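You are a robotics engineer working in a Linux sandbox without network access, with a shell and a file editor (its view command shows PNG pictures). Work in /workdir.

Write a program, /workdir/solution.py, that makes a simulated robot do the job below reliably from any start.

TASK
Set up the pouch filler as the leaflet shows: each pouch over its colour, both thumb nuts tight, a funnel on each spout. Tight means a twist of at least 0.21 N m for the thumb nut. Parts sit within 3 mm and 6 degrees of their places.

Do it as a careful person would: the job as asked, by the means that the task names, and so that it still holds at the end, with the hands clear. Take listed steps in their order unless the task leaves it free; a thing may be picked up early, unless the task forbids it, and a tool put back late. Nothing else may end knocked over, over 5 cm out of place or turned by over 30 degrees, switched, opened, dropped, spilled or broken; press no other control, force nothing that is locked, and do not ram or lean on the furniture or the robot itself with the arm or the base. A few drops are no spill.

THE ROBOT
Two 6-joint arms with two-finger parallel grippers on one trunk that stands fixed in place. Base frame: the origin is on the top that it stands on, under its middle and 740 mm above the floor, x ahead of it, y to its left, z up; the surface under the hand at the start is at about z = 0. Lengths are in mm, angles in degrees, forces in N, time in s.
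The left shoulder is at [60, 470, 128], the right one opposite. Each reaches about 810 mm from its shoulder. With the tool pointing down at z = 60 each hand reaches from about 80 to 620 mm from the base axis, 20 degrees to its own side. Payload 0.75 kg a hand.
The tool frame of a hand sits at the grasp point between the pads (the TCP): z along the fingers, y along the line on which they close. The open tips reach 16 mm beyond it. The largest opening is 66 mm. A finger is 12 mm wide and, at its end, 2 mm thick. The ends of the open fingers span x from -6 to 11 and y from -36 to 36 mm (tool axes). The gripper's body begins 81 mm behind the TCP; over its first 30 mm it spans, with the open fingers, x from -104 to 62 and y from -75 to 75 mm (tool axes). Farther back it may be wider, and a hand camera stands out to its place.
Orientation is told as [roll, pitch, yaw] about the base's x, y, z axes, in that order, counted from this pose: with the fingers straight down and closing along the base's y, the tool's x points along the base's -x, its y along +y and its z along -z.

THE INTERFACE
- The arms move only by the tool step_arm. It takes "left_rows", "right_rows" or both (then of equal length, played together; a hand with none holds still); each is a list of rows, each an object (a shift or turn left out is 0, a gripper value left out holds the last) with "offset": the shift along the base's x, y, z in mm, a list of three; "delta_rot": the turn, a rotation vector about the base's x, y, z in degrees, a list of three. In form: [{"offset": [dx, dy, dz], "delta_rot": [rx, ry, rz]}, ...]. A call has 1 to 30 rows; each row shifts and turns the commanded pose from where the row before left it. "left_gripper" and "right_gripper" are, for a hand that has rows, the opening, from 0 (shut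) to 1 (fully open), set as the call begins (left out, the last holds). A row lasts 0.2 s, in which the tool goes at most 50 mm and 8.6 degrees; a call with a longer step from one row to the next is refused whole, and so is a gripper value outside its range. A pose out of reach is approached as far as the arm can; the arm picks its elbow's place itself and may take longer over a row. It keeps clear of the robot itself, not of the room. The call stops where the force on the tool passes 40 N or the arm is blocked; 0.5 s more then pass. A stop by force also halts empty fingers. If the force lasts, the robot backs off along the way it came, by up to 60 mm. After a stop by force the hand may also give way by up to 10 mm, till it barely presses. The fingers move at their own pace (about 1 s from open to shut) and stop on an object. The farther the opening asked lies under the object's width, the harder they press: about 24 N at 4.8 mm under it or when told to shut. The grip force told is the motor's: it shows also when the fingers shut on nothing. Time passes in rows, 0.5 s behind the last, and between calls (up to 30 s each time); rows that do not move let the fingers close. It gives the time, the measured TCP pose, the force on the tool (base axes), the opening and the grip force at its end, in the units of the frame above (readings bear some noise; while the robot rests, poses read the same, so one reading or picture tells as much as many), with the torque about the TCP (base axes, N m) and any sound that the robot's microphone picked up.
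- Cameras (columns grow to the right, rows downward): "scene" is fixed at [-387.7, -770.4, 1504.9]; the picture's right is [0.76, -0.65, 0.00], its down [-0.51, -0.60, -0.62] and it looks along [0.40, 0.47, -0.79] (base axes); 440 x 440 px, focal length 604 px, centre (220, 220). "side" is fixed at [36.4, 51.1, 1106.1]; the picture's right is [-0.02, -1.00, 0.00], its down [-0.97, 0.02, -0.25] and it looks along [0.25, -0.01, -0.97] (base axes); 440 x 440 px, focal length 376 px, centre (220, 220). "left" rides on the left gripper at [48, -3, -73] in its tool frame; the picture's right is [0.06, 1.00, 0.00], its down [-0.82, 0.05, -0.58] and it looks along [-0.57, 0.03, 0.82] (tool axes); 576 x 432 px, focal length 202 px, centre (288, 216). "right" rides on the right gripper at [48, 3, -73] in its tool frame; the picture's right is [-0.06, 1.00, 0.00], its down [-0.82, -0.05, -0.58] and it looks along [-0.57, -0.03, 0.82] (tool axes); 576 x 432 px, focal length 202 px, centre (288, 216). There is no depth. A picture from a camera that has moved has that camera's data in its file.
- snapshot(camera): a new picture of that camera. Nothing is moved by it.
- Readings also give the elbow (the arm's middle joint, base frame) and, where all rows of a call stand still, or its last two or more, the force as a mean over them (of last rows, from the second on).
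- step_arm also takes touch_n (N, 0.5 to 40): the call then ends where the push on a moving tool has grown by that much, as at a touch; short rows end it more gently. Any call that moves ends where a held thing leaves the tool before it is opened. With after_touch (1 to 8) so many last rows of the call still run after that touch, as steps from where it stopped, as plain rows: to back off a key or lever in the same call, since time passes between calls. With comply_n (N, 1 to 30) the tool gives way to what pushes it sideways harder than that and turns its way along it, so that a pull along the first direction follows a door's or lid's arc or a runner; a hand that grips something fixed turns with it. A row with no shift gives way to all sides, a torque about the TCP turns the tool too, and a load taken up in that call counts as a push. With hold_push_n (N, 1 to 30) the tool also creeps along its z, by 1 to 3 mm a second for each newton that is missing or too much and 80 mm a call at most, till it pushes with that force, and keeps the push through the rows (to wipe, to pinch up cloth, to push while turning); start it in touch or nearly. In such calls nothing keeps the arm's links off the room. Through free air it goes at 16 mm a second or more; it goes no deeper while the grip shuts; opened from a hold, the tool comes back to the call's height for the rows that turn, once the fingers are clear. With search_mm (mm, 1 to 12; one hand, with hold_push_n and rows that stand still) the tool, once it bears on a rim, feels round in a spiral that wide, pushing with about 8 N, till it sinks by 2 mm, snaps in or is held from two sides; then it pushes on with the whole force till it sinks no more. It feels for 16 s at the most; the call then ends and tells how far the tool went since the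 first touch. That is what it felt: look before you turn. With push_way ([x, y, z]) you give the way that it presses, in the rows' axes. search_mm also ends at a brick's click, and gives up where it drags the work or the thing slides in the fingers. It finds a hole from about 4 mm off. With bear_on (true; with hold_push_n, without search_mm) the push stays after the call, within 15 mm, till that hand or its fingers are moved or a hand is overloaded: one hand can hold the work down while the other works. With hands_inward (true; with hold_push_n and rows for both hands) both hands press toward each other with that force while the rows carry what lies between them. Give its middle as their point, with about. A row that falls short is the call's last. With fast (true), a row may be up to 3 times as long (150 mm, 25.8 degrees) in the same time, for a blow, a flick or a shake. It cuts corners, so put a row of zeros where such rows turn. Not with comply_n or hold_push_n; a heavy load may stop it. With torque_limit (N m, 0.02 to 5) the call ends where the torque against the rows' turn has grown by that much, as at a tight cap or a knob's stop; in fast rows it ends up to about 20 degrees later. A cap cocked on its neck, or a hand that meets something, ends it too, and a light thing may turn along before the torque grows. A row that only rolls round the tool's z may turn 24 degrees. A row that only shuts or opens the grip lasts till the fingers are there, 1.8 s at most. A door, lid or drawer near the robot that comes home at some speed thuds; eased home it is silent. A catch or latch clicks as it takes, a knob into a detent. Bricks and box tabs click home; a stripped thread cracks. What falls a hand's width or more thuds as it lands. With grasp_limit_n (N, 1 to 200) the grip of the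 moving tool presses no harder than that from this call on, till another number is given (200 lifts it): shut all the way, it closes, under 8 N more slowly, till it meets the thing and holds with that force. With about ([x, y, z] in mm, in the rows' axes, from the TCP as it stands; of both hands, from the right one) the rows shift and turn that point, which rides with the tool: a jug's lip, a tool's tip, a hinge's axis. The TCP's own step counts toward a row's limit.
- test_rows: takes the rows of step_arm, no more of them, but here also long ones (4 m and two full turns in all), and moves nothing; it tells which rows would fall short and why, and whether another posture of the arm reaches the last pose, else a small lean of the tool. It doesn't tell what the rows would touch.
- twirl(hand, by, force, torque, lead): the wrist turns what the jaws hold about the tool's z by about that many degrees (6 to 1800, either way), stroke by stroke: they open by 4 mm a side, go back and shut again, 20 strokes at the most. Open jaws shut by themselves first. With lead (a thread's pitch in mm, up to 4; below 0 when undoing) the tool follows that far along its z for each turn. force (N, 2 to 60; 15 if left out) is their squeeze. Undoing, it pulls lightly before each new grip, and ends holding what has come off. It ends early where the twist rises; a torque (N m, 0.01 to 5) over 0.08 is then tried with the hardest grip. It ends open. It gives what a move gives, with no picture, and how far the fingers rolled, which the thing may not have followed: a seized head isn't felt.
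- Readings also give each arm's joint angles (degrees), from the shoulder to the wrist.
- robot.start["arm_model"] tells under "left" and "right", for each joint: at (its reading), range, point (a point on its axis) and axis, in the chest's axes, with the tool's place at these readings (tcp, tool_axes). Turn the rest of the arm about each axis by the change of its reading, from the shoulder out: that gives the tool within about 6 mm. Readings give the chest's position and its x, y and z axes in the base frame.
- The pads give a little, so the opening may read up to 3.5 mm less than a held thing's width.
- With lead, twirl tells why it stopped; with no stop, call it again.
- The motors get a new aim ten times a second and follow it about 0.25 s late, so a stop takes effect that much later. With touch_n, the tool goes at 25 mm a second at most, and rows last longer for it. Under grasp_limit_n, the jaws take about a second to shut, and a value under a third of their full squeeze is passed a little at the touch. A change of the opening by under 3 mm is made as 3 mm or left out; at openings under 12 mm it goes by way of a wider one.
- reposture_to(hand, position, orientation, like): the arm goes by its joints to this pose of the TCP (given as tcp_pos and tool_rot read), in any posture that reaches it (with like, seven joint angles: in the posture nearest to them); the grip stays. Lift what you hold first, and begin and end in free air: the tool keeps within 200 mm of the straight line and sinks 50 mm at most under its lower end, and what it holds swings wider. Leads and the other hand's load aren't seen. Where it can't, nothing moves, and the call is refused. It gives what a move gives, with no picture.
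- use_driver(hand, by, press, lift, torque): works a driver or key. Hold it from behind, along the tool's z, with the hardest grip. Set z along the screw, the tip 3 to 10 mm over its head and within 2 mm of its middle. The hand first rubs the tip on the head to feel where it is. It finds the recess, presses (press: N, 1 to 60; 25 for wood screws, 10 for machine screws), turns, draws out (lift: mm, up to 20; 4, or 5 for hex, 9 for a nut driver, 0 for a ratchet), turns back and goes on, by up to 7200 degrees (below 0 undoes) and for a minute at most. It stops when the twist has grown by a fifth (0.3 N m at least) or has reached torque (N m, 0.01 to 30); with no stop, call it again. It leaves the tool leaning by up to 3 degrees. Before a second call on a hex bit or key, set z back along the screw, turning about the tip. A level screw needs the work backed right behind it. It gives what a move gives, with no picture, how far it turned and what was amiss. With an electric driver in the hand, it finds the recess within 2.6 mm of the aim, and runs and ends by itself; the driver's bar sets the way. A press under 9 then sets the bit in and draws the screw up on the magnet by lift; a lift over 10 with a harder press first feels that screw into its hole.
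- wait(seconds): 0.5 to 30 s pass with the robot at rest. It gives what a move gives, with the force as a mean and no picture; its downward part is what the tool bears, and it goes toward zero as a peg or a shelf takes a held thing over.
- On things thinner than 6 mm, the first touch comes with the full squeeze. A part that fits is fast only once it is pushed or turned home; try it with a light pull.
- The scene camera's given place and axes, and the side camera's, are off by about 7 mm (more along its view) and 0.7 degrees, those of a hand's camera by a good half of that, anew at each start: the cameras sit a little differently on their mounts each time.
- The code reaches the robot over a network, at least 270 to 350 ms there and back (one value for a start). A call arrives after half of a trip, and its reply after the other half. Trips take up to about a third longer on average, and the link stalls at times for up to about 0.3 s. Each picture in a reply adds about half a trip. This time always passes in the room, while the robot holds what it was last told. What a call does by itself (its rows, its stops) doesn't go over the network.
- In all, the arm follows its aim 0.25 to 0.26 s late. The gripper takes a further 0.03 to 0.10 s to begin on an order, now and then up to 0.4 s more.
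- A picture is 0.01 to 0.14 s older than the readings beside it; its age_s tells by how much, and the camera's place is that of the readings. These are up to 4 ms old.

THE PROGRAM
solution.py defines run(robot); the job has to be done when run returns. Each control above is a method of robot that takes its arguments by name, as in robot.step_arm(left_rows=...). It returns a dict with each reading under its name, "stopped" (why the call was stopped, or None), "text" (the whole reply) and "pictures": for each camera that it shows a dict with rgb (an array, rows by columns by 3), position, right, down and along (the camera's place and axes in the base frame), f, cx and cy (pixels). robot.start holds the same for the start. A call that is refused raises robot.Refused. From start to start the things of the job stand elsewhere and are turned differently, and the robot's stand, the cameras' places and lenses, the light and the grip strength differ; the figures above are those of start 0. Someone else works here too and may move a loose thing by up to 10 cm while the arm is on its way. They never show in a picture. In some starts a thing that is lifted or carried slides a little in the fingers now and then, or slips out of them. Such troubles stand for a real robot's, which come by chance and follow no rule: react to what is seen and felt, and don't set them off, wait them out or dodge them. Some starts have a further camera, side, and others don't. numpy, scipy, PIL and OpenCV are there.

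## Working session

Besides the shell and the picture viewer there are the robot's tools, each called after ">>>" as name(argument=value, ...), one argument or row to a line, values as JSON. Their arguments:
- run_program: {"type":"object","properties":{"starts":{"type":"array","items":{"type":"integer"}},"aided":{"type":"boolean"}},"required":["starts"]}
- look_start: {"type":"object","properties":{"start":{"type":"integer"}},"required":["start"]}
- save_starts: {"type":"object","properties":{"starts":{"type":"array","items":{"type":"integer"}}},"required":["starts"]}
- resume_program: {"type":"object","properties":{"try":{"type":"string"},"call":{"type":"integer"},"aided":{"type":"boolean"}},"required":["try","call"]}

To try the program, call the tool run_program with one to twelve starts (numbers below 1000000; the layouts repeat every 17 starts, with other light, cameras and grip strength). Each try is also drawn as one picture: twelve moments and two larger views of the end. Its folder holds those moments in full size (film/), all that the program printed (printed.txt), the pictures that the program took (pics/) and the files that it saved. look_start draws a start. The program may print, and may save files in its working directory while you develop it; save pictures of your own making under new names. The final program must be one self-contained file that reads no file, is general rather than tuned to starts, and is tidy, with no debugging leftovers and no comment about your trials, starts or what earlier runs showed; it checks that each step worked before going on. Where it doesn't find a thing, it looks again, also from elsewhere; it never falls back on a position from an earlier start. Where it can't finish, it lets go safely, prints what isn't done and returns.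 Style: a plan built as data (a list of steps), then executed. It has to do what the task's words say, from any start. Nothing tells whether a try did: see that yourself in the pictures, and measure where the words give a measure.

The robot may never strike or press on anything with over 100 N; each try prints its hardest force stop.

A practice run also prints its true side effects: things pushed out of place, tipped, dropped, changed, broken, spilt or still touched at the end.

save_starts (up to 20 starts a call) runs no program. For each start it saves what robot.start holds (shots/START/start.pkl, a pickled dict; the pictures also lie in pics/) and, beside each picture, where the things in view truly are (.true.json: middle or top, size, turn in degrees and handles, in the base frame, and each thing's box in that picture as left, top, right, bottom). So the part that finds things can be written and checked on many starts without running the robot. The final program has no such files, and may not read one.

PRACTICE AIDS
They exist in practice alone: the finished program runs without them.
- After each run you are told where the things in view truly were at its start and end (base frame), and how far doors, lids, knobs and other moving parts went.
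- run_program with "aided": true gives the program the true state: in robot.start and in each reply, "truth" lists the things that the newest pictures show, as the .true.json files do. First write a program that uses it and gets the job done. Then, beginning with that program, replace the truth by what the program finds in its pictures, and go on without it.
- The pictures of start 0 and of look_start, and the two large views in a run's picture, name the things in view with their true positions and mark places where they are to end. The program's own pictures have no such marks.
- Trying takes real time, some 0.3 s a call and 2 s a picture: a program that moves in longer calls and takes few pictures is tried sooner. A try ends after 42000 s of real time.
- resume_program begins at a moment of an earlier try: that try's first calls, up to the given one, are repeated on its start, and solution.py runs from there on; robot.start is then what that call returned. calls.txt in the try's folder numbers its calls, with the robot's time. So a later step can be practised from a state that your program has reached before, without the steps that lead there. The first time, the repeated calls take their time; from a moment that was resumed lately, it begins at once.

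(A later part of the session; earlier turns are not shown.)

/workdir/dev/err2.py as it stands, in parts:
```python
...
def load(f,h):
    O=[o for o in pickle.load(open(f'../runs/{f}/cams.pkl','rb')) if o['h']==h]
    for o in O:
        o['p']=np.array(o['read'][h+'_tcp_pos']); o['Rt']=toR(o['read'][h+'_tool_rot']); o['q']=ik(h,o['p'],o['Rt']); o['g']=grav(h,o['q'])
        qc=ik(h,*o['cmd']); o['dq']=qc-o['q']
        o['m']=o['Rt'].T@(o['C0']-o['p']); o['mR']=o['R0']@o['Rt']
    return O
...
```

>>> run_program(
  starts=[11,5,15],
  aided=true,
)

```text
start 11: the program ran to its end; ended at 179 s after 122 calls; force stops 0; side effects: none; picture: runs/007_start11/film.png
truly, at the start (base frame, mm): filling stand middle [378.0, -10.0, 71.0], turned -86.0 degrees; pouch rack middle [203.0, 280.0, 20.0], turned -13.0 degrees; blue bridge middle [240.0, -12.0, 5.0], turned -91.0 degrees; empty kale pouch middle [128.0, -131.0, 60.0], turned 117.0 degrees; small funnel middle [326.0, 458.0, 28.0], turned 52.0 degrees; empty kale pouch middle [334.0, -260.0, 60.0], turned 8.0 degrees; small funnel middle [630.0, 289.0, 28.0], turned 50.0 degrees; empty carrot pouch middle [114.0, -345.0, 60.0], turned -179.0 degrees; small funnel middle [406.0, 253.0, 33.0], turned -90.0 degrees; empty carrot pouch middle [444.0, -294.0, 60.0], turned -156.0 degrees; small funnel middle [417.0, 430.0, 28.0], turned -121.0 degrees; thumb nut middle [495.0, 143.0, 10.0], turned -144.0 degrees; thumb nut middle [137.0, 74.0, 10.0], turned -57.0 degrees; funnel holder middle [448.0, 295.0, 7.0], turned -90.0 degrees; auger middle [288.0, -460.0, 49.0], turned -90.0 degrees; pusher middle [398.0, -455.0, 39.0], turned -90.0 degrees
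truly, at the end (base frame, mm): filling stand middle [378.0, -10.0, 71.0], turned -86.0 degrees; pouch rack middle [203.0, 280.0, 20.0], turned -13.0 degrees; blue bridge middle [240.0, -12.0, 5.0], turned -91.0 degrees; empty kale pouch middle [128.0, -131.0, 60.0], turned 117.0 degrees; small funnel middle [326.0, 458.0, 28.0], turned 52.0 degrees; empty kale pouch middle [334.0, -260.0, 60.0], turned 8.0 degrees; small funnel middle [630.0, 289.0, 28.0], turned 50.0 degrees; empty carrot pouch middle [114.0, -345.0, 60.0], turned -179.0 degrees; small funnel middle [406.0, 253.0, 33.0], turned -90.0 degrees; empty carrot pouch middle [444.0, -294.0, 60.0], turned -156.0 degrees; small funnel middle [417.0, 430.0, 28.0], turned -121.0 degrees; thumb nut middle [495.0, 143.0, 10.0], turned -144.0 degrees; thumb nut middle [137.0, 74.0, 10.0], turned -57.0 degrees; auger middle [288.0, -460.0, 49.0], turned -90.0 degrees; pusher middle [398.0, -455.0, 39.0], turned -90.0 degrees; beaker middle [488.0, -465.0, 50.0], turned -90.0 degrees
left [50.9, 13.8, 0.0, 65.6, 0.1, 100.5, 50.8] [142.1, 369.8, 404.9]
left [45.4, 6.3, 0.0, 72.6, -17.0, 84.2, 44.5] [125.0, 404.0, 420.0]
left [23.0, -4.5, 0.0, 83.1, -14.0, 94.5, 80.2] [92.9, 456.0, 431.9]
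left [19.5, -4.6, 0.0, 78.2, -1.2, 107.4, 113.6] [93.0, 458.0, 431.9]
left [54.7, -2.7, 0.0, 94.3, -18.9, 80.2, 116.7] [86.0, 433.1, 430.2]
left [67.2, -2.6, 0.0, 79.8, -0.4, 102.9, 67.5] [77.9, 427.8, 430.0]
left [51.3, 5.3, 0.0, 87.4, 13.4, 54.6, 1.9] [114.0, 402.0, 421.0]
left [60.2, 12.4, 0.0, 63.5, 1.2, 104.8, -29.2] [121.0, 363.8, 407.7]
left [22.7, 3.7, 0.0, 71.9, 0.9, 106.3, -67.0] [131.9, 439.9, 423.9]
left [36.8, 23.5, 0.0, 52.3, 15.5, 104.4, -109.1] [200.0, 365.8, 378.9]
left [60.0, -4.0, 0.0, 84.8, 0.1, 101.5, -124.8] [78.9, 437.0, 430.9]
left [31.8, -5.5, 0.0, 83.1, 0.8, 103.3, 11.7] [85.8, 453.9, 431.9]
right [50.6, 13.6, 0.0, 66.0, 0.1, 100.7, 50.3] [141.0, -370.9, 406.0]
right [45.4, 5.5, 0.0, 73.5, -16.8, 84.1, 44.2] [121.9, -407.0, 421.0]
right [22.7, -4.8, 0.0, 83.2, -13.8, 94.4, 80.0] [92.1, -457.1, 432.3]
right [19.4, -4.9, 0.0, 78.8, -1.4, 107.2, 113.6] [91.8, -458.9, 432.1]
right [54.9, -2.5, 0.0, 94.4, -18.9, 79.8, 117.1] [87.1, -432.0, 429.9]
right [67.3, -2.2, 0.0, 79.9, -0.4, 103.2, 67.5] [79.1, -425.9, 429.9]
right [51.3, 5.1, 0.0, 87.7, 13.7, 54.7, 1.7] [114.0, -403.2, 421.9]
right [60.5, 12.4, 0.0, 64.0, 1.4, 104.3, -28.7] [120.1, -362.9, 407.9]
right [22.8, 3.8, 0.0, 71.9, 1.1, 106.1, -66.7] [133.1, -438.9, 423.0]
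right [37.0, 23.2, 0.0, 52.8, 15.5, 103.9, -108.9] [198.1, -366.1, 380.0]
right [60.1, -4.1, 0.0, 85.0, 0.2, 101.4, -124.7] [79.2, -437.1, 432.1]
right [31.7, -5.7, 0.0, 83.5, 0.8, 103.4, 11.7] [85.0, -454.1, 432.1]
UNREACH [ 128. -131.  165.]
STOP stopped in row 6 (left hand): the arm was blocked (upper arm on something outside); the commanded pose is now the measured one
STOP stopped in row 5 (left hand): the arm was blocked (upper arm on something outside); the commanded pose is now the measured one

start 5: the program ran to its end; ended at 147 s after 104 calls; force stops 0; side effects: none; picture: runs/007_start5/film.png
truly, at the start (base frame, mm): filling stand middle [351.0, 10.0, 71.0], turned -91.0 degrees; pouch rack middle [282.0, 389.0, 20.0], turned -89.0 degrees; blue bridge middle [218.0, -38.0, 5.0], turned -92.0 degrees; empty kale pouch middle [398.0, -283.0, 60.0], turned -127.0 degrees; small funnel middle [615.0, 355.0, 28.0], turned 132.0 degrees; empty kale pouch middle [271.0, -354.0, 60.0], turned -42.0 degrees; small funnel middle [622.0, 256.0, 28.0], turned -19.0 degrees; empty carrot pouch middle [488.0, -173.0, 60.0], turned -67.0 degrees; small funnel middle [82.0, 117.0, 28.0], turned -114.0 degrees; empty carrot pouch middle [499.0, -314.0, 60.0], turned 85.0 degrees; small funnel middle [466.0, 388.0, 28.0], turned 84.0 degrees; thumb nut middle [506.0, 136.0, 10.0], turned -144.0 degrees; thumb nut middle [480.0, -15.0, 10.0], turned -117.0 degrees; funnel holder middle [445.0, 302.0, 7.0], turned -88.0 degrees; leaflet middle [652.0, -9.0, 133.0], turned -90.0 degrees; auger middle [288.0, -460.0, 49.0], turned -90.0 degrees
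truly, at the end (base frame, mm): filling stand middle [351.0, 10.0, 71.0], turned -91.0 degrees; pouch rack middle [282.0, 389.0, 20.0], turned -89.0 degrees; blue bridge middle [218.0, -38.0, 5.0], turned -92.0 degrees; empty kale pouch middle [398.0, -283.0, 60.0], turned -127.0 degrees; small funnel middle [615.0, 355.0, 28.0], turned 132.0 degrees; empty kale pouch middle [271.0, -354.0, 60.0], turned -42.0 degrees; small funnel middle [622.0, 256.0, 28.0], turned -19.0 degrees; empty carrot pouch middle [488.0, -173.0, 60.0], turned -67.0 degrees; small funnel middle [82.0, 117.0, 28.0], turned -114.0 degrees; empty carrot pouch middle [499.0, -314.0, 60.0], turned 85.0 degrees; small funnel middle [466.0, 388.0, 28.0], turned 84.0 degrees; thumb nut middle [506.0, 136.0, 10.0], turned -144.0 degrees; thumb nut middle [480.0, -15.0, 10.0], turned -117.0 degrees; auger middle [288.0, -460.0, 49.0], turned -90.0 degrees; pusher middle [398.0, -455.0, 39.0], turned -90.0 degrees; beaker middle [488.0, -465.0, 50.0], turned -90.0 degrees
left [51.0, 15.6, 0.0, 65.1, 0.0, 100.5, 51.0] [147.1, 363.0, 400.9]
left [45.6, 6.4, 0.0, 72.3, -17.2, 84.6, 44.6] [125.1, 404.0, 420.1]
left [23.1, -4.1, 0.0, 82.7, -14.0, 94.7, 80.5] [95.0, 454.9, 431.1]
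left [19.5, -4.5, 0.0, 77.6, -1.4, 108.0, 113.6] [94.0, 458.1, 432.1]
left [54.7, -2.2, 0.0, 93.3, -18.6, 80.5, 116.4] [87.8, 431.1, 430.0]
left [67.2, -2.3, 0.0, 79.3, -0.5, 103.7, 67.4] [78.0, 425.9, 429.9]
left [51.5, 5.6, 0.0, 87.3, 13.5, 54.5, 1.8] [115.1, 400.9, 420.9]
left [60.3, 12.4, 0.0, 63.7, 1.3, 104.7, -29.3] [121.1, 363.1, 407.8]
left [22.6, 3.9, 0.0, 71.7, 0.9, 106.6, -67.2] [134.0, 438.8, 422.9]
left [36.4, 23.8, 0.0, 51.7, 15.5, 104.7, -109.4] [201.2, 366.0, 379.3]
left [60.7, -4.1, 0.0, 85.0, 0.2, 101.6, -124.2] [78.8, 437.0, 431.9]
left [32.3, -5.3, 0.0, 82.8, 0.6, 103.5, 11.8] [86.9, 453.1, 432.1]
right [50.7, 14.4, 0.0, 64.7, 0.1, 101.4, 50.4] [144.0, -368.2, 404.0]
right [45.7, 5.7, 0.0, 73.8, -17.2, 83.5, 44.6] [121.9, -405.8, 421.0]
right [22.7, -4.6, 0.0, 83.0, -13.9, 94.6, 80.0] [92.1, -455.9, 431.9]
right [19.0, -4.9, 0.0, 78.9, -1.1, 107.3, 113.2] [92.0, -459.0, 432.0]
right [54.6, -3.0, 0.0, 95.1, -18.6, 79.7, 116.6] [84.9, -434.1, 431.0]
right [67.1, -2.9, 0.0, 79.9, -0.3, 103.3, 67.4] [77.0, -429.0, 431.0]
right [51.4, 4.9, 0.0, 88.1, 13.5, 54.3, 1.5] [113.0, -404.0, 422.1]
right [60.5, 11.8, 0.0, 65.0, 1.2, 103.8, -29.1] [119.1, -366.1, 409.0]
right [22.6, 2.8, 0.0, 73.3, 1.1, 105.5, -67.1] [129.0, -442.1, 424.9]
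right [36.8, 22.2, 0.0, 54.9, 15.1, 102.8, -109.6] [194.9, -368.9, 383.1]
right [59.3, -4.7, 0.0, 85.5, 0.3, 101.3, -125.1] [78.0, -440.0, 431.9]
right [31.9, -5.6, 0.0, 83.8, 0.8, 102.8, 11.4] [86.1, -454.0, 432.0]
STOP stopped in row 5 (left hand): the arm was blocked (upper arm on something outside); the commanded pose is now the measured one
STOP stopped in row 3 (left hand): the arm was blocked (upper arm on something outside); the commanded pose is now the measured one
STOP stopped in row 3 (left hand): the arm was blocked (upper arm on something outside); the commanded pose is now the measured one
STOP stopped in row 3 (left hand): the arm was blocked (upper arm on something outside); the commanded pose is now the measured one

start 15: the program ran to its end; ended at 182 s after 132 calls; force stops 0; side effects: none; picture: runs/007_start15/film.png
truly, at the start (base frame, mm): filling stand middle [364.0, -11.0, 71.0], turned -88.0 degrees; pouch rack middle [285.0, 334.0, 20.0], turned -88.0 degrees; blue bridge middle [241.0, 20.0, 5.0], turned -90.0 degrees; empty kale pouch middle [108.0, -47.0, 60.0], turned -18.0 degrees; small funnel middle [158.0, 269.0, 28.0], turned 18.0 degrees; empty kale pouch middle [467.0, -352.0, 60.0], turned -130.0 degrees; small funnel middle [393.0, 418.0, 28.0], turned -99.0 degrees; empty carrot pouch middle [219.0, -314.0, 60.0], turned -98.0 degrees; small funnel middle [395.0, 188.0, 24.0], turned 33.0 degrees; empty carrot pouch middle [319.0, -267.0, 60.0], turned -162.0 degrees; small funnel middle [597.0, 280.0, 28.0], turned 128.0 degrees; thumb nut middle [490.0, -193.0, 10.0], turned 71.0 degrees; thumb nut middle [483.0, -84.0, 10.0], turned -51.0 degrees; funnel holder middle [448.0, 295.0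, 7.0], turned -90.0 degrees; leaflet middle [645.0, -11.0, 133.0], turned -90.0 degrees; pusher middle [398.0, -455.0, 39.0], turned -90.0 degrees
truly, at the end (base frame, mm): filling stand middle [364.0, -11.0, 71.0], turned -88.0 degrees; pouch rack middle [285.0, 334.0, 20.0], turned -88.0 degrees; blue bridge middle [241.0, 20.0, 5.0], turned -90.0 degrees; empty kale pouch middle [108.0, -47.0, 60.0], turned -18.0 degrees; small funnel middle [158.0, 269.0, 28.0], turned 18.0 degrees; empty kale pouch middle [467.0, -352.0, 60.0], turned -130.0 degrees; small funnel middle [393.0, 418.0, 28.0], turned -99.0 degrees; empty carrot pouch middle [219.0, -314.0, 60.0], turned -98.0 degrees; small funnel middle [395.0, 188.0, 24.0], turned 33.0 degrees; empty carrot pouch middle [319.0, -267.0, 60.0], turned -162.0 degrees; small funnel middle [597.0, 280.0, 28.0], turned 128.0 degrees; thumb nut middle [490.0, -193.0, 10.0], turned 71.0 degrees; thumb nut middle [483.0, -84.0, 10.0], turned -51.0 degrees; pusher middle [398.0, -455.0, 39.0], turned -90.0 degrees; auger middle [288.0, -460.0, 49.0], turned -90.0 degrees; funnel holder middle [448.0, 295.0, 7.0], turned -90.0 degrees
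left [50.7, 14.0, 0.0, 65.4, 0.1, 100.5, 50.5] [142.0, 369.1, 405.1]
left [45.4, 6.1, 0.0, 73.1, -16.9, 84.0, 44.4] [124.0, 405.0, 419.9]
left [23.0, -4.7, 0.0, 83.4, -13.9, 94.2, 80.8] [92.1, 456.0, 431.8]
left [19.3, -4.7, 0.0, 78.2, -1.2, 107.5, 113.5] [93.1, 458.9, 432.0]
left [54.8, -2.3, 0.0, 93.7, -19.0, 80.3, 116.8] [87.0, 430.8, 430.0]
left [67.4, -2.2, 0.0, 79.6, -0.4, 103.3, 67.7] [78.1, 426.1, 429.9]
left [50.9, 5.2, 0.0, 87.6, 13.9, 54.6, 1.2] [115.0, 403.0, 421.0]
left [60.3, 12.4, 0.0, 63.7, 1.4, 104.6, -29.0] [120.8, 363.9, 407.8]
left [22.4, 3.5, 0.0, 72.2, 1.0, 106.1, -67.1] [132.0, 439.9, 423.9]
left [37.1, 22.9, 0.0, 53.1, 15.2, 103.8, -108.8] [197.0, 365.9, 381.0]
left [60.1, -4.1, 0.0, 85.2, 0.4, 101.5, -124.5] [78.8, 437.1, 432.0]
left [32.1, -5.2, 0.0, 82.9, 0.7, 103.3, 11.7] [86.9, 452.9, 432.0]
right [50.9, 13.8, 0.0, 64.9, 0.0, 101.5, 50.4] [141.1, -369.8, 404.9]
right [45.5, 5.9, 0.0, 72.8, -17.0, 84.2, 44.5] [123.1, -405.9, 420.0]
right [23.1, -4.5, 0.0, 82.8, -14.0, 94.8, 80.4] [93.0, -456.0, 431.9]
right [19.4, -4.7, 0.0, 78.2, -1.4, 107.6, 113.6] [92.8, -458.1, 431.8]
right [54.7, -2.5, 0.0, 94.1, -18.9, 80.2, 116.4] [86.9, -432.0, 430.1]
right [67.5, -2.7, 0.0, 79.7, -0.6, 103.3, 67.7] [76.9, -428.0, 431.1]
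right [51.3, 4.9, 0.0, 88.1, 13.5, 54.5, 1.8] [113.0, -404.1, 422.0]
right [60.0, 12.2, 0.0, 64.0, 1.5, 104.5, -29.2] [121.1, -365.0, 409.0]
right [22.3, 3.6, 0.0, 71.9, 1.2, 106.2, -67.1] [132.0, -439.9, 424.1]
right [37.0, 22.6, 0.0, 53.6, 15.2, 103.6, -109.1] [196.0, -367.1, 381.9]
right [60.1, -4.1, 0.0, 85.0, 0.3, 101.5, -124.7] [79.1, -437.0, 431.9]
right [31.6, -5.3, 0.0, 82.9, 0.9, 103.6, 11.3] [87.0, -452.9, 432.0]
STOP stopped in row 11 (left hand): the arm was blocked (upper arm on something outside); the commanded pose is now the measured one
STOP stopped in row 2 (left hand): the arm was blocked (upper arm on something outside); the commanded pose is now the measured one
STOP stopped in row 3 (left hand): the arm was blocked (upper arm on something outside); the commanded pose is now the measured one
STOP stopped in row 3 (left hand): the arm was blocked (upper arm on something outside); the commanded pose is now the measured one
STOP stopped in row 4 (left hand): the arm was blocked (upper arm on something outside); the commanded pose is now the measured one
STOP stopped in row 4 (left hand): the arm was blocked (upper arm on something outside); the commanded pose is now the measured one
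```

```bash
cd /workdir; ls; ls dev runs; cat dev/kin0.py; cat dev/base0.py; cat dev/mont.py; cat dev/mk.sh
```

```text
dev
pics
runs
shots
solution.py
start0
tools_list.py
v
dev:
ba1.py
base0.py
err1.py
err2.py
err3.py
exp1.py
exp2.py
exp3.py
exp4.py
fing1.py
fit0.py
fr1.py
fr2.py
kin0.py
mk.sh
mont.py

runs:
002_start0
003_start0
004_start12
004_start4
004_start7
005_start4
006_start4
007_start11
007_start15
007_start5
import numpy as np
from scipy.spatial.transform import Rotation as Rot
R0=np.diag([-1.,1,-1])
def toR(rpy): return Rot.from_euler('xyz',rpy,degrees=True).as_matrix()@R0
def rx(a): a=np.radians(a);c,s=np.cos(a),np.sin(a);return np.array([[1,0,0],[0,c,-s],[0,s,c]])
def ry(a): a=np.radians(a);c,s=np.cos(a),np.sin(a);return np.array([[c,0,s],[0,1,0],[-s,0,c]])
def rz(a): a=np.radians(a);c,s=np.cos(a),np.sin(a);return np.array([[c,-s,0],[s,c,0],[0,0,1]])
SH={'left':np.array([60.,470,128]),'right':np.array([60.,-470,128])}
SG={'left':-1,'right':1}
TOOL=np.array([[0,0,1.],[0,1,0],[-1,0,0]])
def fk(h,q,full=False):
    s=SG[h]
    R=rz(s*q[0]); ax=[np.array([0,0,s*1.]),R[:,1]]; pts=[SH[h],SH[h]]
    R=R@ry(q[1]); el=SH[h]+R@[59.55,0,300]
    ax.append(R[:,1]);pts.append(el)
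    R=R@ry(q[2]-90); wr=el+R@[300,0,0]
    ax.append(s*R[:,0]);pts.append(wr)
    R=R@rx(s*q[3]); ax.append(R[:,1]);pts.append(wr)
    R=R@ry(q[4]); ax.append(s*R[:,0]);pts.append(wr)
    R=R@rx(s*q[5])
    p=wr+R@[199.8,0,0]
    if full: return p,R@TOOL,np.array(ax),np.array(pts)
    return p,R@TOOL
def q6(r,h): q=r[h+'_joint angles']; return np.array(q[:2]+q[3:])
def ik(h,p,Rt):
    s=SG[h]; w=p-199.8*Rt[:,2]-SH[h]
    a=np.degrees(np.arctan2(w[1],w[0])); r=np.hypot(w[0],w[1]); d=np.hypot(r,w[2]); L=np.hypot(59.55,300); b=np.degrees(np.arctan2(59.55,300))
    c=(d*d-L*L-300**2)/(2*L*300)
    if abs(c)>1: return None
    e=np.degrees(np.arccos(c))
    q2=np.degrees(np.arctan2(r,w[2])-np.arctan2(300*np.sin(np.radians(e)),L+300*c))-b
    q3=e+b
    M=(rz(a)@ry(q2+q3-90)).T@Rt@TOOL.T
    q5=np.degrees(np.arccos(M[0,0])); q4=np.degrees(np.arctan2(M[1,0],-M[2,0])); q6_=np.degrees(np.arctan2(M[0,1],M[0,2]))
    return np.array([s*a,q2,q3,s*q4,q5,s*q6_])
if __name__=='__main__':
    import pickle
    for r in pickle.load(open('../runs/002_start0/log.pkl','rb')):
        if 'left_tcp_pos' in r:
            for h in SH:
                p,R=fk(h,q6(r,h)); Rr=toR(r[h+'_tool_rot'])
                print(h,np.round(p-r[h+'_tcp_pos'],1),np.round(Rot.from_matrix(R@Rr.T).as_rotvec(degrees=True),2),np.round(ik(h,np.array(r[h+'_tcp_pos']),Rr)-q6(r,h),2))
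import pickle, time
def pose_R(yaw,tilt=0,az=0):
    return rz(az)@ry(-tilt)@rz(-az)@rz(yaw)@R0
class Dev:
    def __init__(s,robot):
        s.robot=robot; s.r=dict(robot.start); s.log=[]; s.shots=[]
        s.cmd={h:(np.array(robot.start[h+'_tcp_pos']),toR(robot.start[h+'_tool_rot'])) for h in SH}
    def rows(s,h,path):
        p0,Ra=s.cmd[h]; out=[]
        for p,R in path:
            out.append({'offset':[float(v) for v in p-p0],'delta_rot':[float(v) for v in Rot.from_matrix(R@Ra.T).as_rotvec(degrees=True)]}); p0,Ra=p,R
        return out
    def play(s,h,path,**k):
        for i in range(0,len(path),30):
            part=path[i:i+30]
            r=s.robot.step_arm(**{h+'_rows':s.rows(h,part)},**k); s.r=r; s.cmd[h]=part[-1]
            s.log.append((h,part[-1],{a:b for a,b in r.items() if a!='truth'}))
            if r['stopped']:
                print('STOP',r['stopped']); s.cmd[h]=(np.array(r[h+'_tcp_pos']),toR(r[h+'_tool_rot'])); break
        return r
    def line(s,h,p,R,step=35,**k):
        p0,Ra=s.cmd[h]; p=np.array(p,float)
        rv=Rot.from_matrix(R@Ra.T).as_rotvec(degrees=True)
        n=int(max(np.linalg.norm(p-p0)/step,np.linalg.norm(rv)/7))+1
        return s.play(h,[(p0+(p-p0)*t,Rot.from_rotvec(rv*t,degrees=True).as_matrix()@Ra) for t in np.arange(1,n+1)/n],**k)
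    def joint(s,h,p,R,**k):
        qa=ik(h,*s.cmd[h]); qb=ik(h,np.array(p,float),R)
        if qb is None or qb[4]>124 or abs(qb[5])>173 or qb[1]>69: print('UNREACH',h,p,qb); return None
        for n in range(1,200):
            path=[fk(h,qa+(qb-qa)*t) for t in np.arange(1,n+1)/n]
            rows=s.rows(h,path)
            if max(np.linalg.norm(r['offset']) for r in rows)<40 and max(np.linalg.norm(r['delta_rot']) for r in rows)<8: break
        return s.play(h,path,**k)
    def snap(s,c,tag=''):
        r=s.robot.snapshot(camera=c); pic=dict(r['pictures'][c]); pic['cam']=c; pic['read']={a:b for a,b in s.r.items() if a not in('truth','pictures','text')}; pic['truth']=r.get('truth'); pic['tag']=tag
        s.shots.append(pic); return pic
    def visit(s,h,p,R,safe=250,tag=''):
        p=np.array(p,float); p0,Ra=s.cmd[h]
        if ik(h,p,R) is None: print('UNREACH',p); return
        if p0[2]<safe-1: s.line(h,[p0[0],p0[1],safe],Ra)
        if s.joint(h,[p[0],p[1],max(safe,p[2])],R) is None: return
        if p[2]<safe: s.line(h,p,R)
        s.robot.wait(seconds=0.5)
        s.r=s.robot.wait(seconds=0.5)
        s.snap(h,tag)
    def save(s):
        pickle.dump((s.log,s.shots),open('log.pkl','wb'))
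import sys,pickle,numpy as np,cv2
def montage(ims,out,cols=3,scale=1.0,labels=None):
    ims=[cv2.resize(np.ascontiguousarray(i),None,fx=scale,fy=scale,interpolation=cv2.INTER_CUBIC if scale>=1 else cv2.INTER_AREA) for i in ims]
    H=max(i.shape[0] for i in ims);W=max(i.shape[1] for i in ims)
    M=np.zeros((H*((len(ims)+cols-1)//cols),W*cols,3),np.uint8)
    for k,i in enumerate(ims):
        i=i.copy()
        cv2.putText(i,str(labels[k] if labels else k),(4,14),0,0.5,(255,0,0),1)
        M[k//cols*H:k//cols*H+i.shape[0],k%cols*W:k%cols*W+i.shape[1]]=i
    cv2.imwrite(out,M[...,::-1])
if __name__=='__main__':
    log,shots=pickle.load(open(sys.argv[1]+'/log.pkl','rb'))
    idx=eval(sys.argv[2]) if len(sys.argv)>2 else range(len(shots))
    rows=int(sys.argv[3]) if len(sys.argv)>3 else 432
    montage([shots[i]['rgb'][:rows] for i in idx],'/workdir/v/a.png',labels=[f"{i} {shots[i]['tag']}" for i in idx])
#!/bin/bash
cd /workdir/dev; (sed '/^if __name__/,$d' kin0.py; cat base0.py $1) > ../solution.py
```

View /workdir/start0/pics/000_side.png

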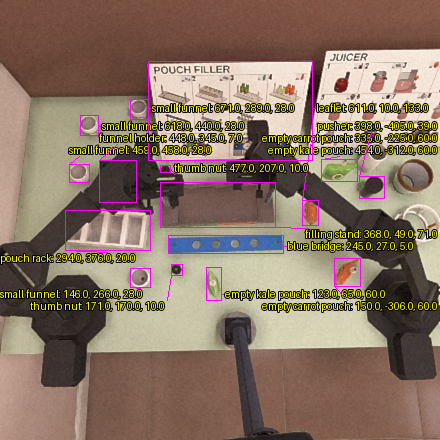

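```bash
cd /workdir/dev; python3 - <<'E'
import pickle
for s in (11,5,15):
    log,shots=pickle.load(open(f'../runs/007_start{s}/log.pkl','rb'))
    print(s,[(i,x['cam'][0],x['tag']) for i,x in enumerate(shots)])
E
cat fit0.py; cat exp4.py; python3 mont.py ../runs/007_start11 "range(12)" 432
```

```text
11 [(0, 'l', 'survey'), (1, 'l', 'survey'), (2, 'l', 'survey'), (3, 'l', 'survey'), (4, 'l', 'survey'), (5, 'l', 'survey'), (6, 'l', 'survey'), (7, 'l', 'survey'), (8, 'l', 'survey'), (9, 'l', 'survey'), (10, 'l', 'survey'), (11, 'l', 'survey'), (12, 'r', 'survey'), (13, 'r', 'survey'), (14, 'r', 'survey'), (15, 'r', 'survey'), (16, 'r', 'survey'), (17, 'r', 'survey'), (18, 'r', 'survey'), (19, 'r', 'survey'), (20, 'r', 'survey'), (21, 'r', 'survey'), (22, 'r', 'survey'), (23, 'r', 'survey'), (24, 'l', 'close'), (25, 'l', 'close'), (26, 'l', 'close'), (27, 'l', 'close'), (28, 'l', 'close'), (29, 'l', 'close'), (30, 'l', 'close'), (31, 'l', 'close'), (32, 'l', 'close'), (33, 'l', 'close'), (34, 'l', 'close'), (35, 'l', 'close')]
5 [(0, 'l', 'survey'), (1, 'l', 'survey'), (2, 'l', 'survey'), (3, 'l', 'survey'), (4, 'l', 'survey'), (5, 'l', 'survey'), (6, 'l', 'survey'), (7, 'l', 'survey'), (8, 'l', 'survey'), (9, 'l', 'survey'), (10, 'l', 'survey'), (11, 'l', 'survey'), (12, 'r', 'survey'), (13, 'r', 'survey'), (14, 'r', 'survey'), (15, 'r', 'survey'), (16, 'r', 'survey'), (17, 'r', 'survey'), (18, 'r', 'survey'), (19, 'r', 'survey'), (20, 'r', 'survey'), (21, 'r', 'survey'), (22, 'r', 'survey'), (23, 'r', 'survey'), (24, 'l', 'close'), (25, 'l', 'close'), (26, 'l', 'close'), (27, 'l', 'close'), (28, 'l', 'close'), (29, 'l', 'close'), (30, 'l', 'close'), (31, 'l', 'close'), (32, 'l', 'close')]
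15 [(0, 'l', 'survey'), (1, 'l', 'survey'), (2, 'l', 'survey'), (3, 'l', 'survey'), (4, 'l', 'survey'), (5, 'l', 'survey'), (6, 'l', 'survey'), (7, 'l', 'survey'), (8, 'l', 'survey'), (9, 'l', 'survey'), (10, 'l', 'survey'), (11, 'l', 'survey'), (12, 'r', 'survey'), (13, 'r', 'survey'), (14, 'r', 'survey'), (15, 'r', 'survey'), (16, 'r', 'survey'), (17, 'r', 'survey'), (18, 'r', 'survey'), (19, 'r', 'survey'), (20, 'r', 'survey'), (21, 'r', 'survey'), (22, 'r', 'survey'), (23, 'r', 'survey'), (24, 'l', 'close'), (25, 'l', 'close'), (26, 'l', 'close'), (27, 'l', 'close'), (28, 'l', 'close'), (29, 'l', 'close'), (30, 'l', 'close'), (31, 'l', 'close'), (32, 'l', 'close'), (33, 'l', 'close'), (34, 'l', 'close'), (35, 'l', 'close'), (36, 'l', 'close'), (37, 'l', 'close')]
import numpy as np, cv2, pickle
from kin0 import *
from scipy.optimize import least_squares
def rv(v): return Rot.from_rotvec(v,degrees=True).as_matrix()
class Cam:
    def __init__(s,C,R,f,cx,cy): s.C=np.array(C,float); s.R=R; s.f=f; s.c=np.array([cx-.5,cy-.5])
    def proj(s,P):
        X=(P-s.C)@s.R.T
        return X[...,:2]/np.maximum(X[...,2:],1)*s.f+s.c,X[...,2]
    def moved(s,x): return Cam(s.C+x[:3],s.R@rv(x[3:6]).T,s.f,*(s.c+.5))
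    def ray(s,uv):
        uv=np.asarray(uv,float); return np.concatenate([(uv-s.c)/s.f,np.ones(uv.shape[:-1]+(1,))],-1)@s.R
    def plane(s,uv,z):
        d=s.ray(uv); return s.C+d*((z-s.C[2])/d[...,2:])
def cam_of(p):
    R=np.array([p['right'],p['down'],p['along']]); U,_,V=np.linalg.svd(R)
    return Cam(p['position'],U@V,p['f'],p['cx'],p['cy'])
def chroma(rgb):
    im=rgb.astype(np.float32); L=np.log(cv2.GaussianBlur(im,(0,0),0.7)+8)
    u=L[...,0]-L[...,1]; v=L[...,2]-L[...,1]; g=im.mean(2)
    m=(g>70)&(u<0.03)&(u>-0.25)&(v<-0.03)&(v>-0.4)
    u0,v0,g0=np.median(u[m]),np.median(v[m]),np.median(g[m])
    return im,u-u0,v-v0,g/g0
def box_edges(lx,ly,z0,z1,step=6):
    P=[];T=[];A=[];B=[]
    for ax,(a,b) in enumerate(((lx,ly),(ly,lx))):
        e=np.eye(3)[ax]; o=np.eye(3)[1-ax]
        n=max(2,int(a/step))
        for t in (np.arange(n)+.5)/n-.5:
            for sg in(-1,1):
                for z,nz in((z0,-1),(z1,1)):
                    P.append(e*a*t+o*b/2*sg+[0,0,z]);T.append(e);A.append(o*sg);B.append([0,0,nz])
    return [np.array(x,float) for x in(P,T,A,B)]
def ring_edges(c,r,z,nz,sg,n=16):
    a=np.arange(n)*2*np.pi/n; d=np.stack([np.cos(a),np.sin(a),0*a],1)
    return [d*r+[c[0],c[1],z],np.cross([0,0,1],d),d*sg,np.tile([0,0,nz*1.],(n,1))]
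def cat(L): return [np.concatenate(x) for x in zip(*L)]
def samp(im,uv): return cv2.remap(im,uv[...,0].astype(np.float32),uv[...,1].astype(np.float32),cv2.INTER_LINEAR,borderMode=cv2.BORDER_REPLICATE)
def search(cam,im,ins,outs,valid,P,T,A,B,rng):
    V=cam.C-P; sil=((A*V).sum(1)>0)!=((B*V).sum(1)>0)
    uv,z=cam.proj(P); t=cam.proj(P+T*.1)[0]-uv; n=np.stack([-t[:,1],t[:,0]],1); n/=np.linalg.norm(n,axis=1,keepdims=True)+1e-12
    n*=np.sign(((cam.proj(P+(A+B)*.1)[0]-uv)*n).sum(1))[:,None]
    H,W=ins.shape
    ok=sil&(z>20)&(uv[:,0]>3)&(uv[:,0]<W-4)&(uv[:,1]>3)&(uv[:,1]<H-4)
    idx=np.nonzero(ok)[0]
    if len(idx)==0: return idx,np.zeros((0,2)),np.zeros((0,2))
    uv=uv[idx];n=n[idx]
    s=np.arange(-rng-3,rng+3.01,.5); pts=uv[:,None]+s[None,:,None]*n[:,None]
    c=samp(im,pts); g=np.zeros(c.shape[:2]); g[:,1:-1]=np.linalg.norm(c[:,2:]-c[:,:-2],axis=2)
    i_=samp(ins,pts); o_=samp(outs,pts); va=samp(valid,pts)
    gate=np.zeros_like(g); gate[:,5:-5]=i_[:,:-10]*o_[:,10:]*va[:,:-10]*va[:,10:]
    sc=g*gate*np.exp(-.5*(s/(rng*1.0))**2); k=np.clip(sc.argmax(1),3,len(s)-4); r=np.arange(len(k))
    good=(gate[r,k]>.4)&(g[r,k]>4)
    w=np.stack([g[r,k+j] for j in range(-3,4)],1); w=np.maximum(w-.5*w.max(1,keepdims=True),0)**1
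    off=s[k]+(w*np.arange(-3,4)*.5).sum(1)/(w.sum(1)+1e-9)
    return idx[good],(uv+n*off[:,None])[good],n[good]
def sig(x): return (1/(1+np.exp(-np.clip(x,-30,30)))).astype(np.float32)
def classes(rgb):
    im,u,v,g=chroma(rgb)
    table=sig((.13-np.abs(u+v+.02))/.03)*sig((.25-np.abs(u-v))/.05)*sig((g-.33)/.03)
    blue=sig((v-u-.55)/.1)
    stand=sig((u+v-.2)/.04)*sig((.3-np.abs(u-v))/.05)*sig((g-.3)/.03)
    return im,{'table':table,'blue':blue,'stand':stand}
SURVEY=[((330,140,260),0,0,0),((410,200,300),0,25,0),((400,380,300),60,15,40),((360,370,320),95,0,0),((330,200,230),60,20,10),((190,160,300),0,0,0),((340,60,240),-45,35,-70),((260,110,280),-90,0,0),((390,330,300),-90,0,0),((400,150,260),-150,15,-120),((220,190,280),-185,0,0),((330,300,300),-20,0,0)]
def run(robot):
    d=Dev(robot)
    def park(h): d.joint(h,[330,-SG[h]*400,300],pose_R(0))
    for h,o in(('left','right'),('right','left')):
        s=-SG[h]; park(o)
        for p,yaw,tilt,az in SURVEY:
            if d.joint(h,[p[0],p[1]*s,p[2]],pose_R(yaw*s,tilt,az*s)) is not None: pic=d.snap(h,'survey'); print(h,d.r[h+'_joint angles'],d.r[h+'_elbow'])
    park('right')
    T={(t['name'],tuple(t['centre'])):t for s in d.shots for t in s['truth'] or []}
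    h='left'
    def side(c,az,tilt,z,dist,yaw=None):
        a=np.radians(az); d.visit(h,[c[0]-dist*np.cos(a),c[1]-dist*np.sin(a),z],pose_R(az if yaw is None else yaw,tilt,az),safe=200,tag='close')
    for (n,c),t in T.items():
        if c[0]<175 and c[1]>-140:
            az=np.degrees(np.arctan2(c[1]-470,c[0]-60))
            if 'nut' in n: side(c,az,50,50,65); side(c,az,30,50,35); side(c,az,0,50,0)
            if 'pouch' in n: side(c,az,45,120,100); side(c,az,30,160,30); side(c,az-35,40,150,70); side(c,az+35,40,150,70); side(c,az,0,165,0)
            if 'funnel' in n: side(c,az,45,75,80); side(c,az,30,95,30); side(c,az,0,95,0); side(c,az,0,95,-30)
        if 'rack' in n:
            for k in (0,90): d.visit(h,[c[0],c[1],110],pose_R((t['yaw']+k+90)%180-130),safe=200,tag='close')
        if 'stand' in n:
            side((c[0],c[1]+150),-70,45,150,70); side((c[0],c[1]+150),-50,20,180,20); side((c[0],c[1]+70),-60,25,120,-20,yaw=-20)
    d.save()
```

View /workdir/v/a.png

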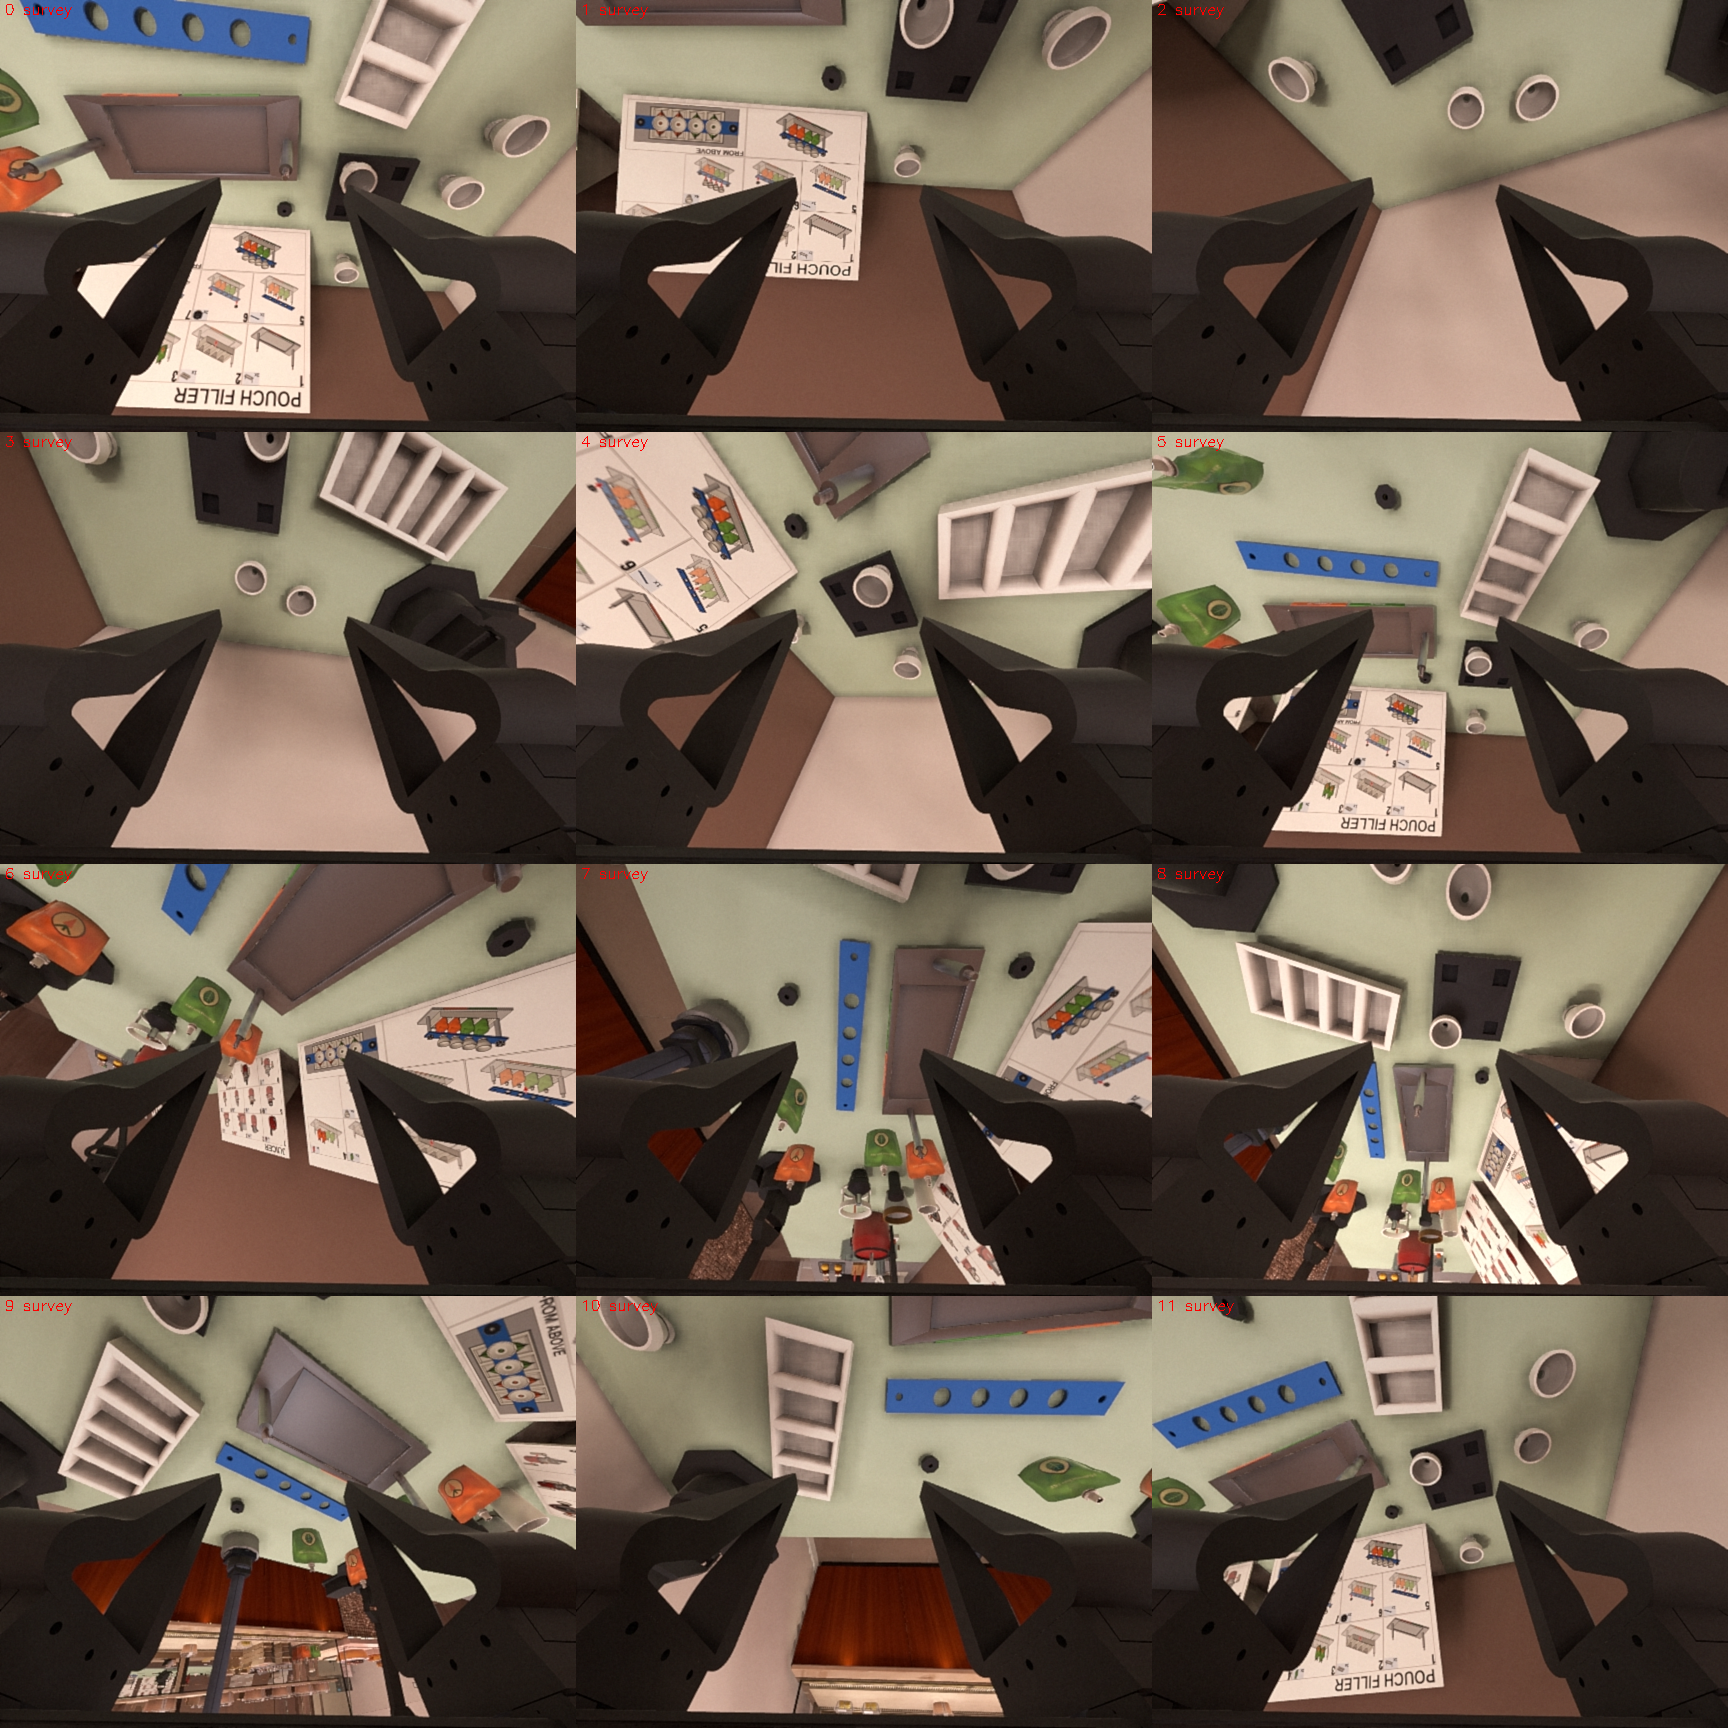

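```bash
cd /workdir/dev; python3 mont.py ../runs/007_start11 "range(24,36)" 300; cp ../v/a.png ../v/b.png;  python3 mont.py ../runs/007_start15 "range(24,38)" 300; cp ../v/a.png ../v/c.png; python3 mont.py ../runs/007_start5 "range(24,33)" 300
```

```text
(no output)
```

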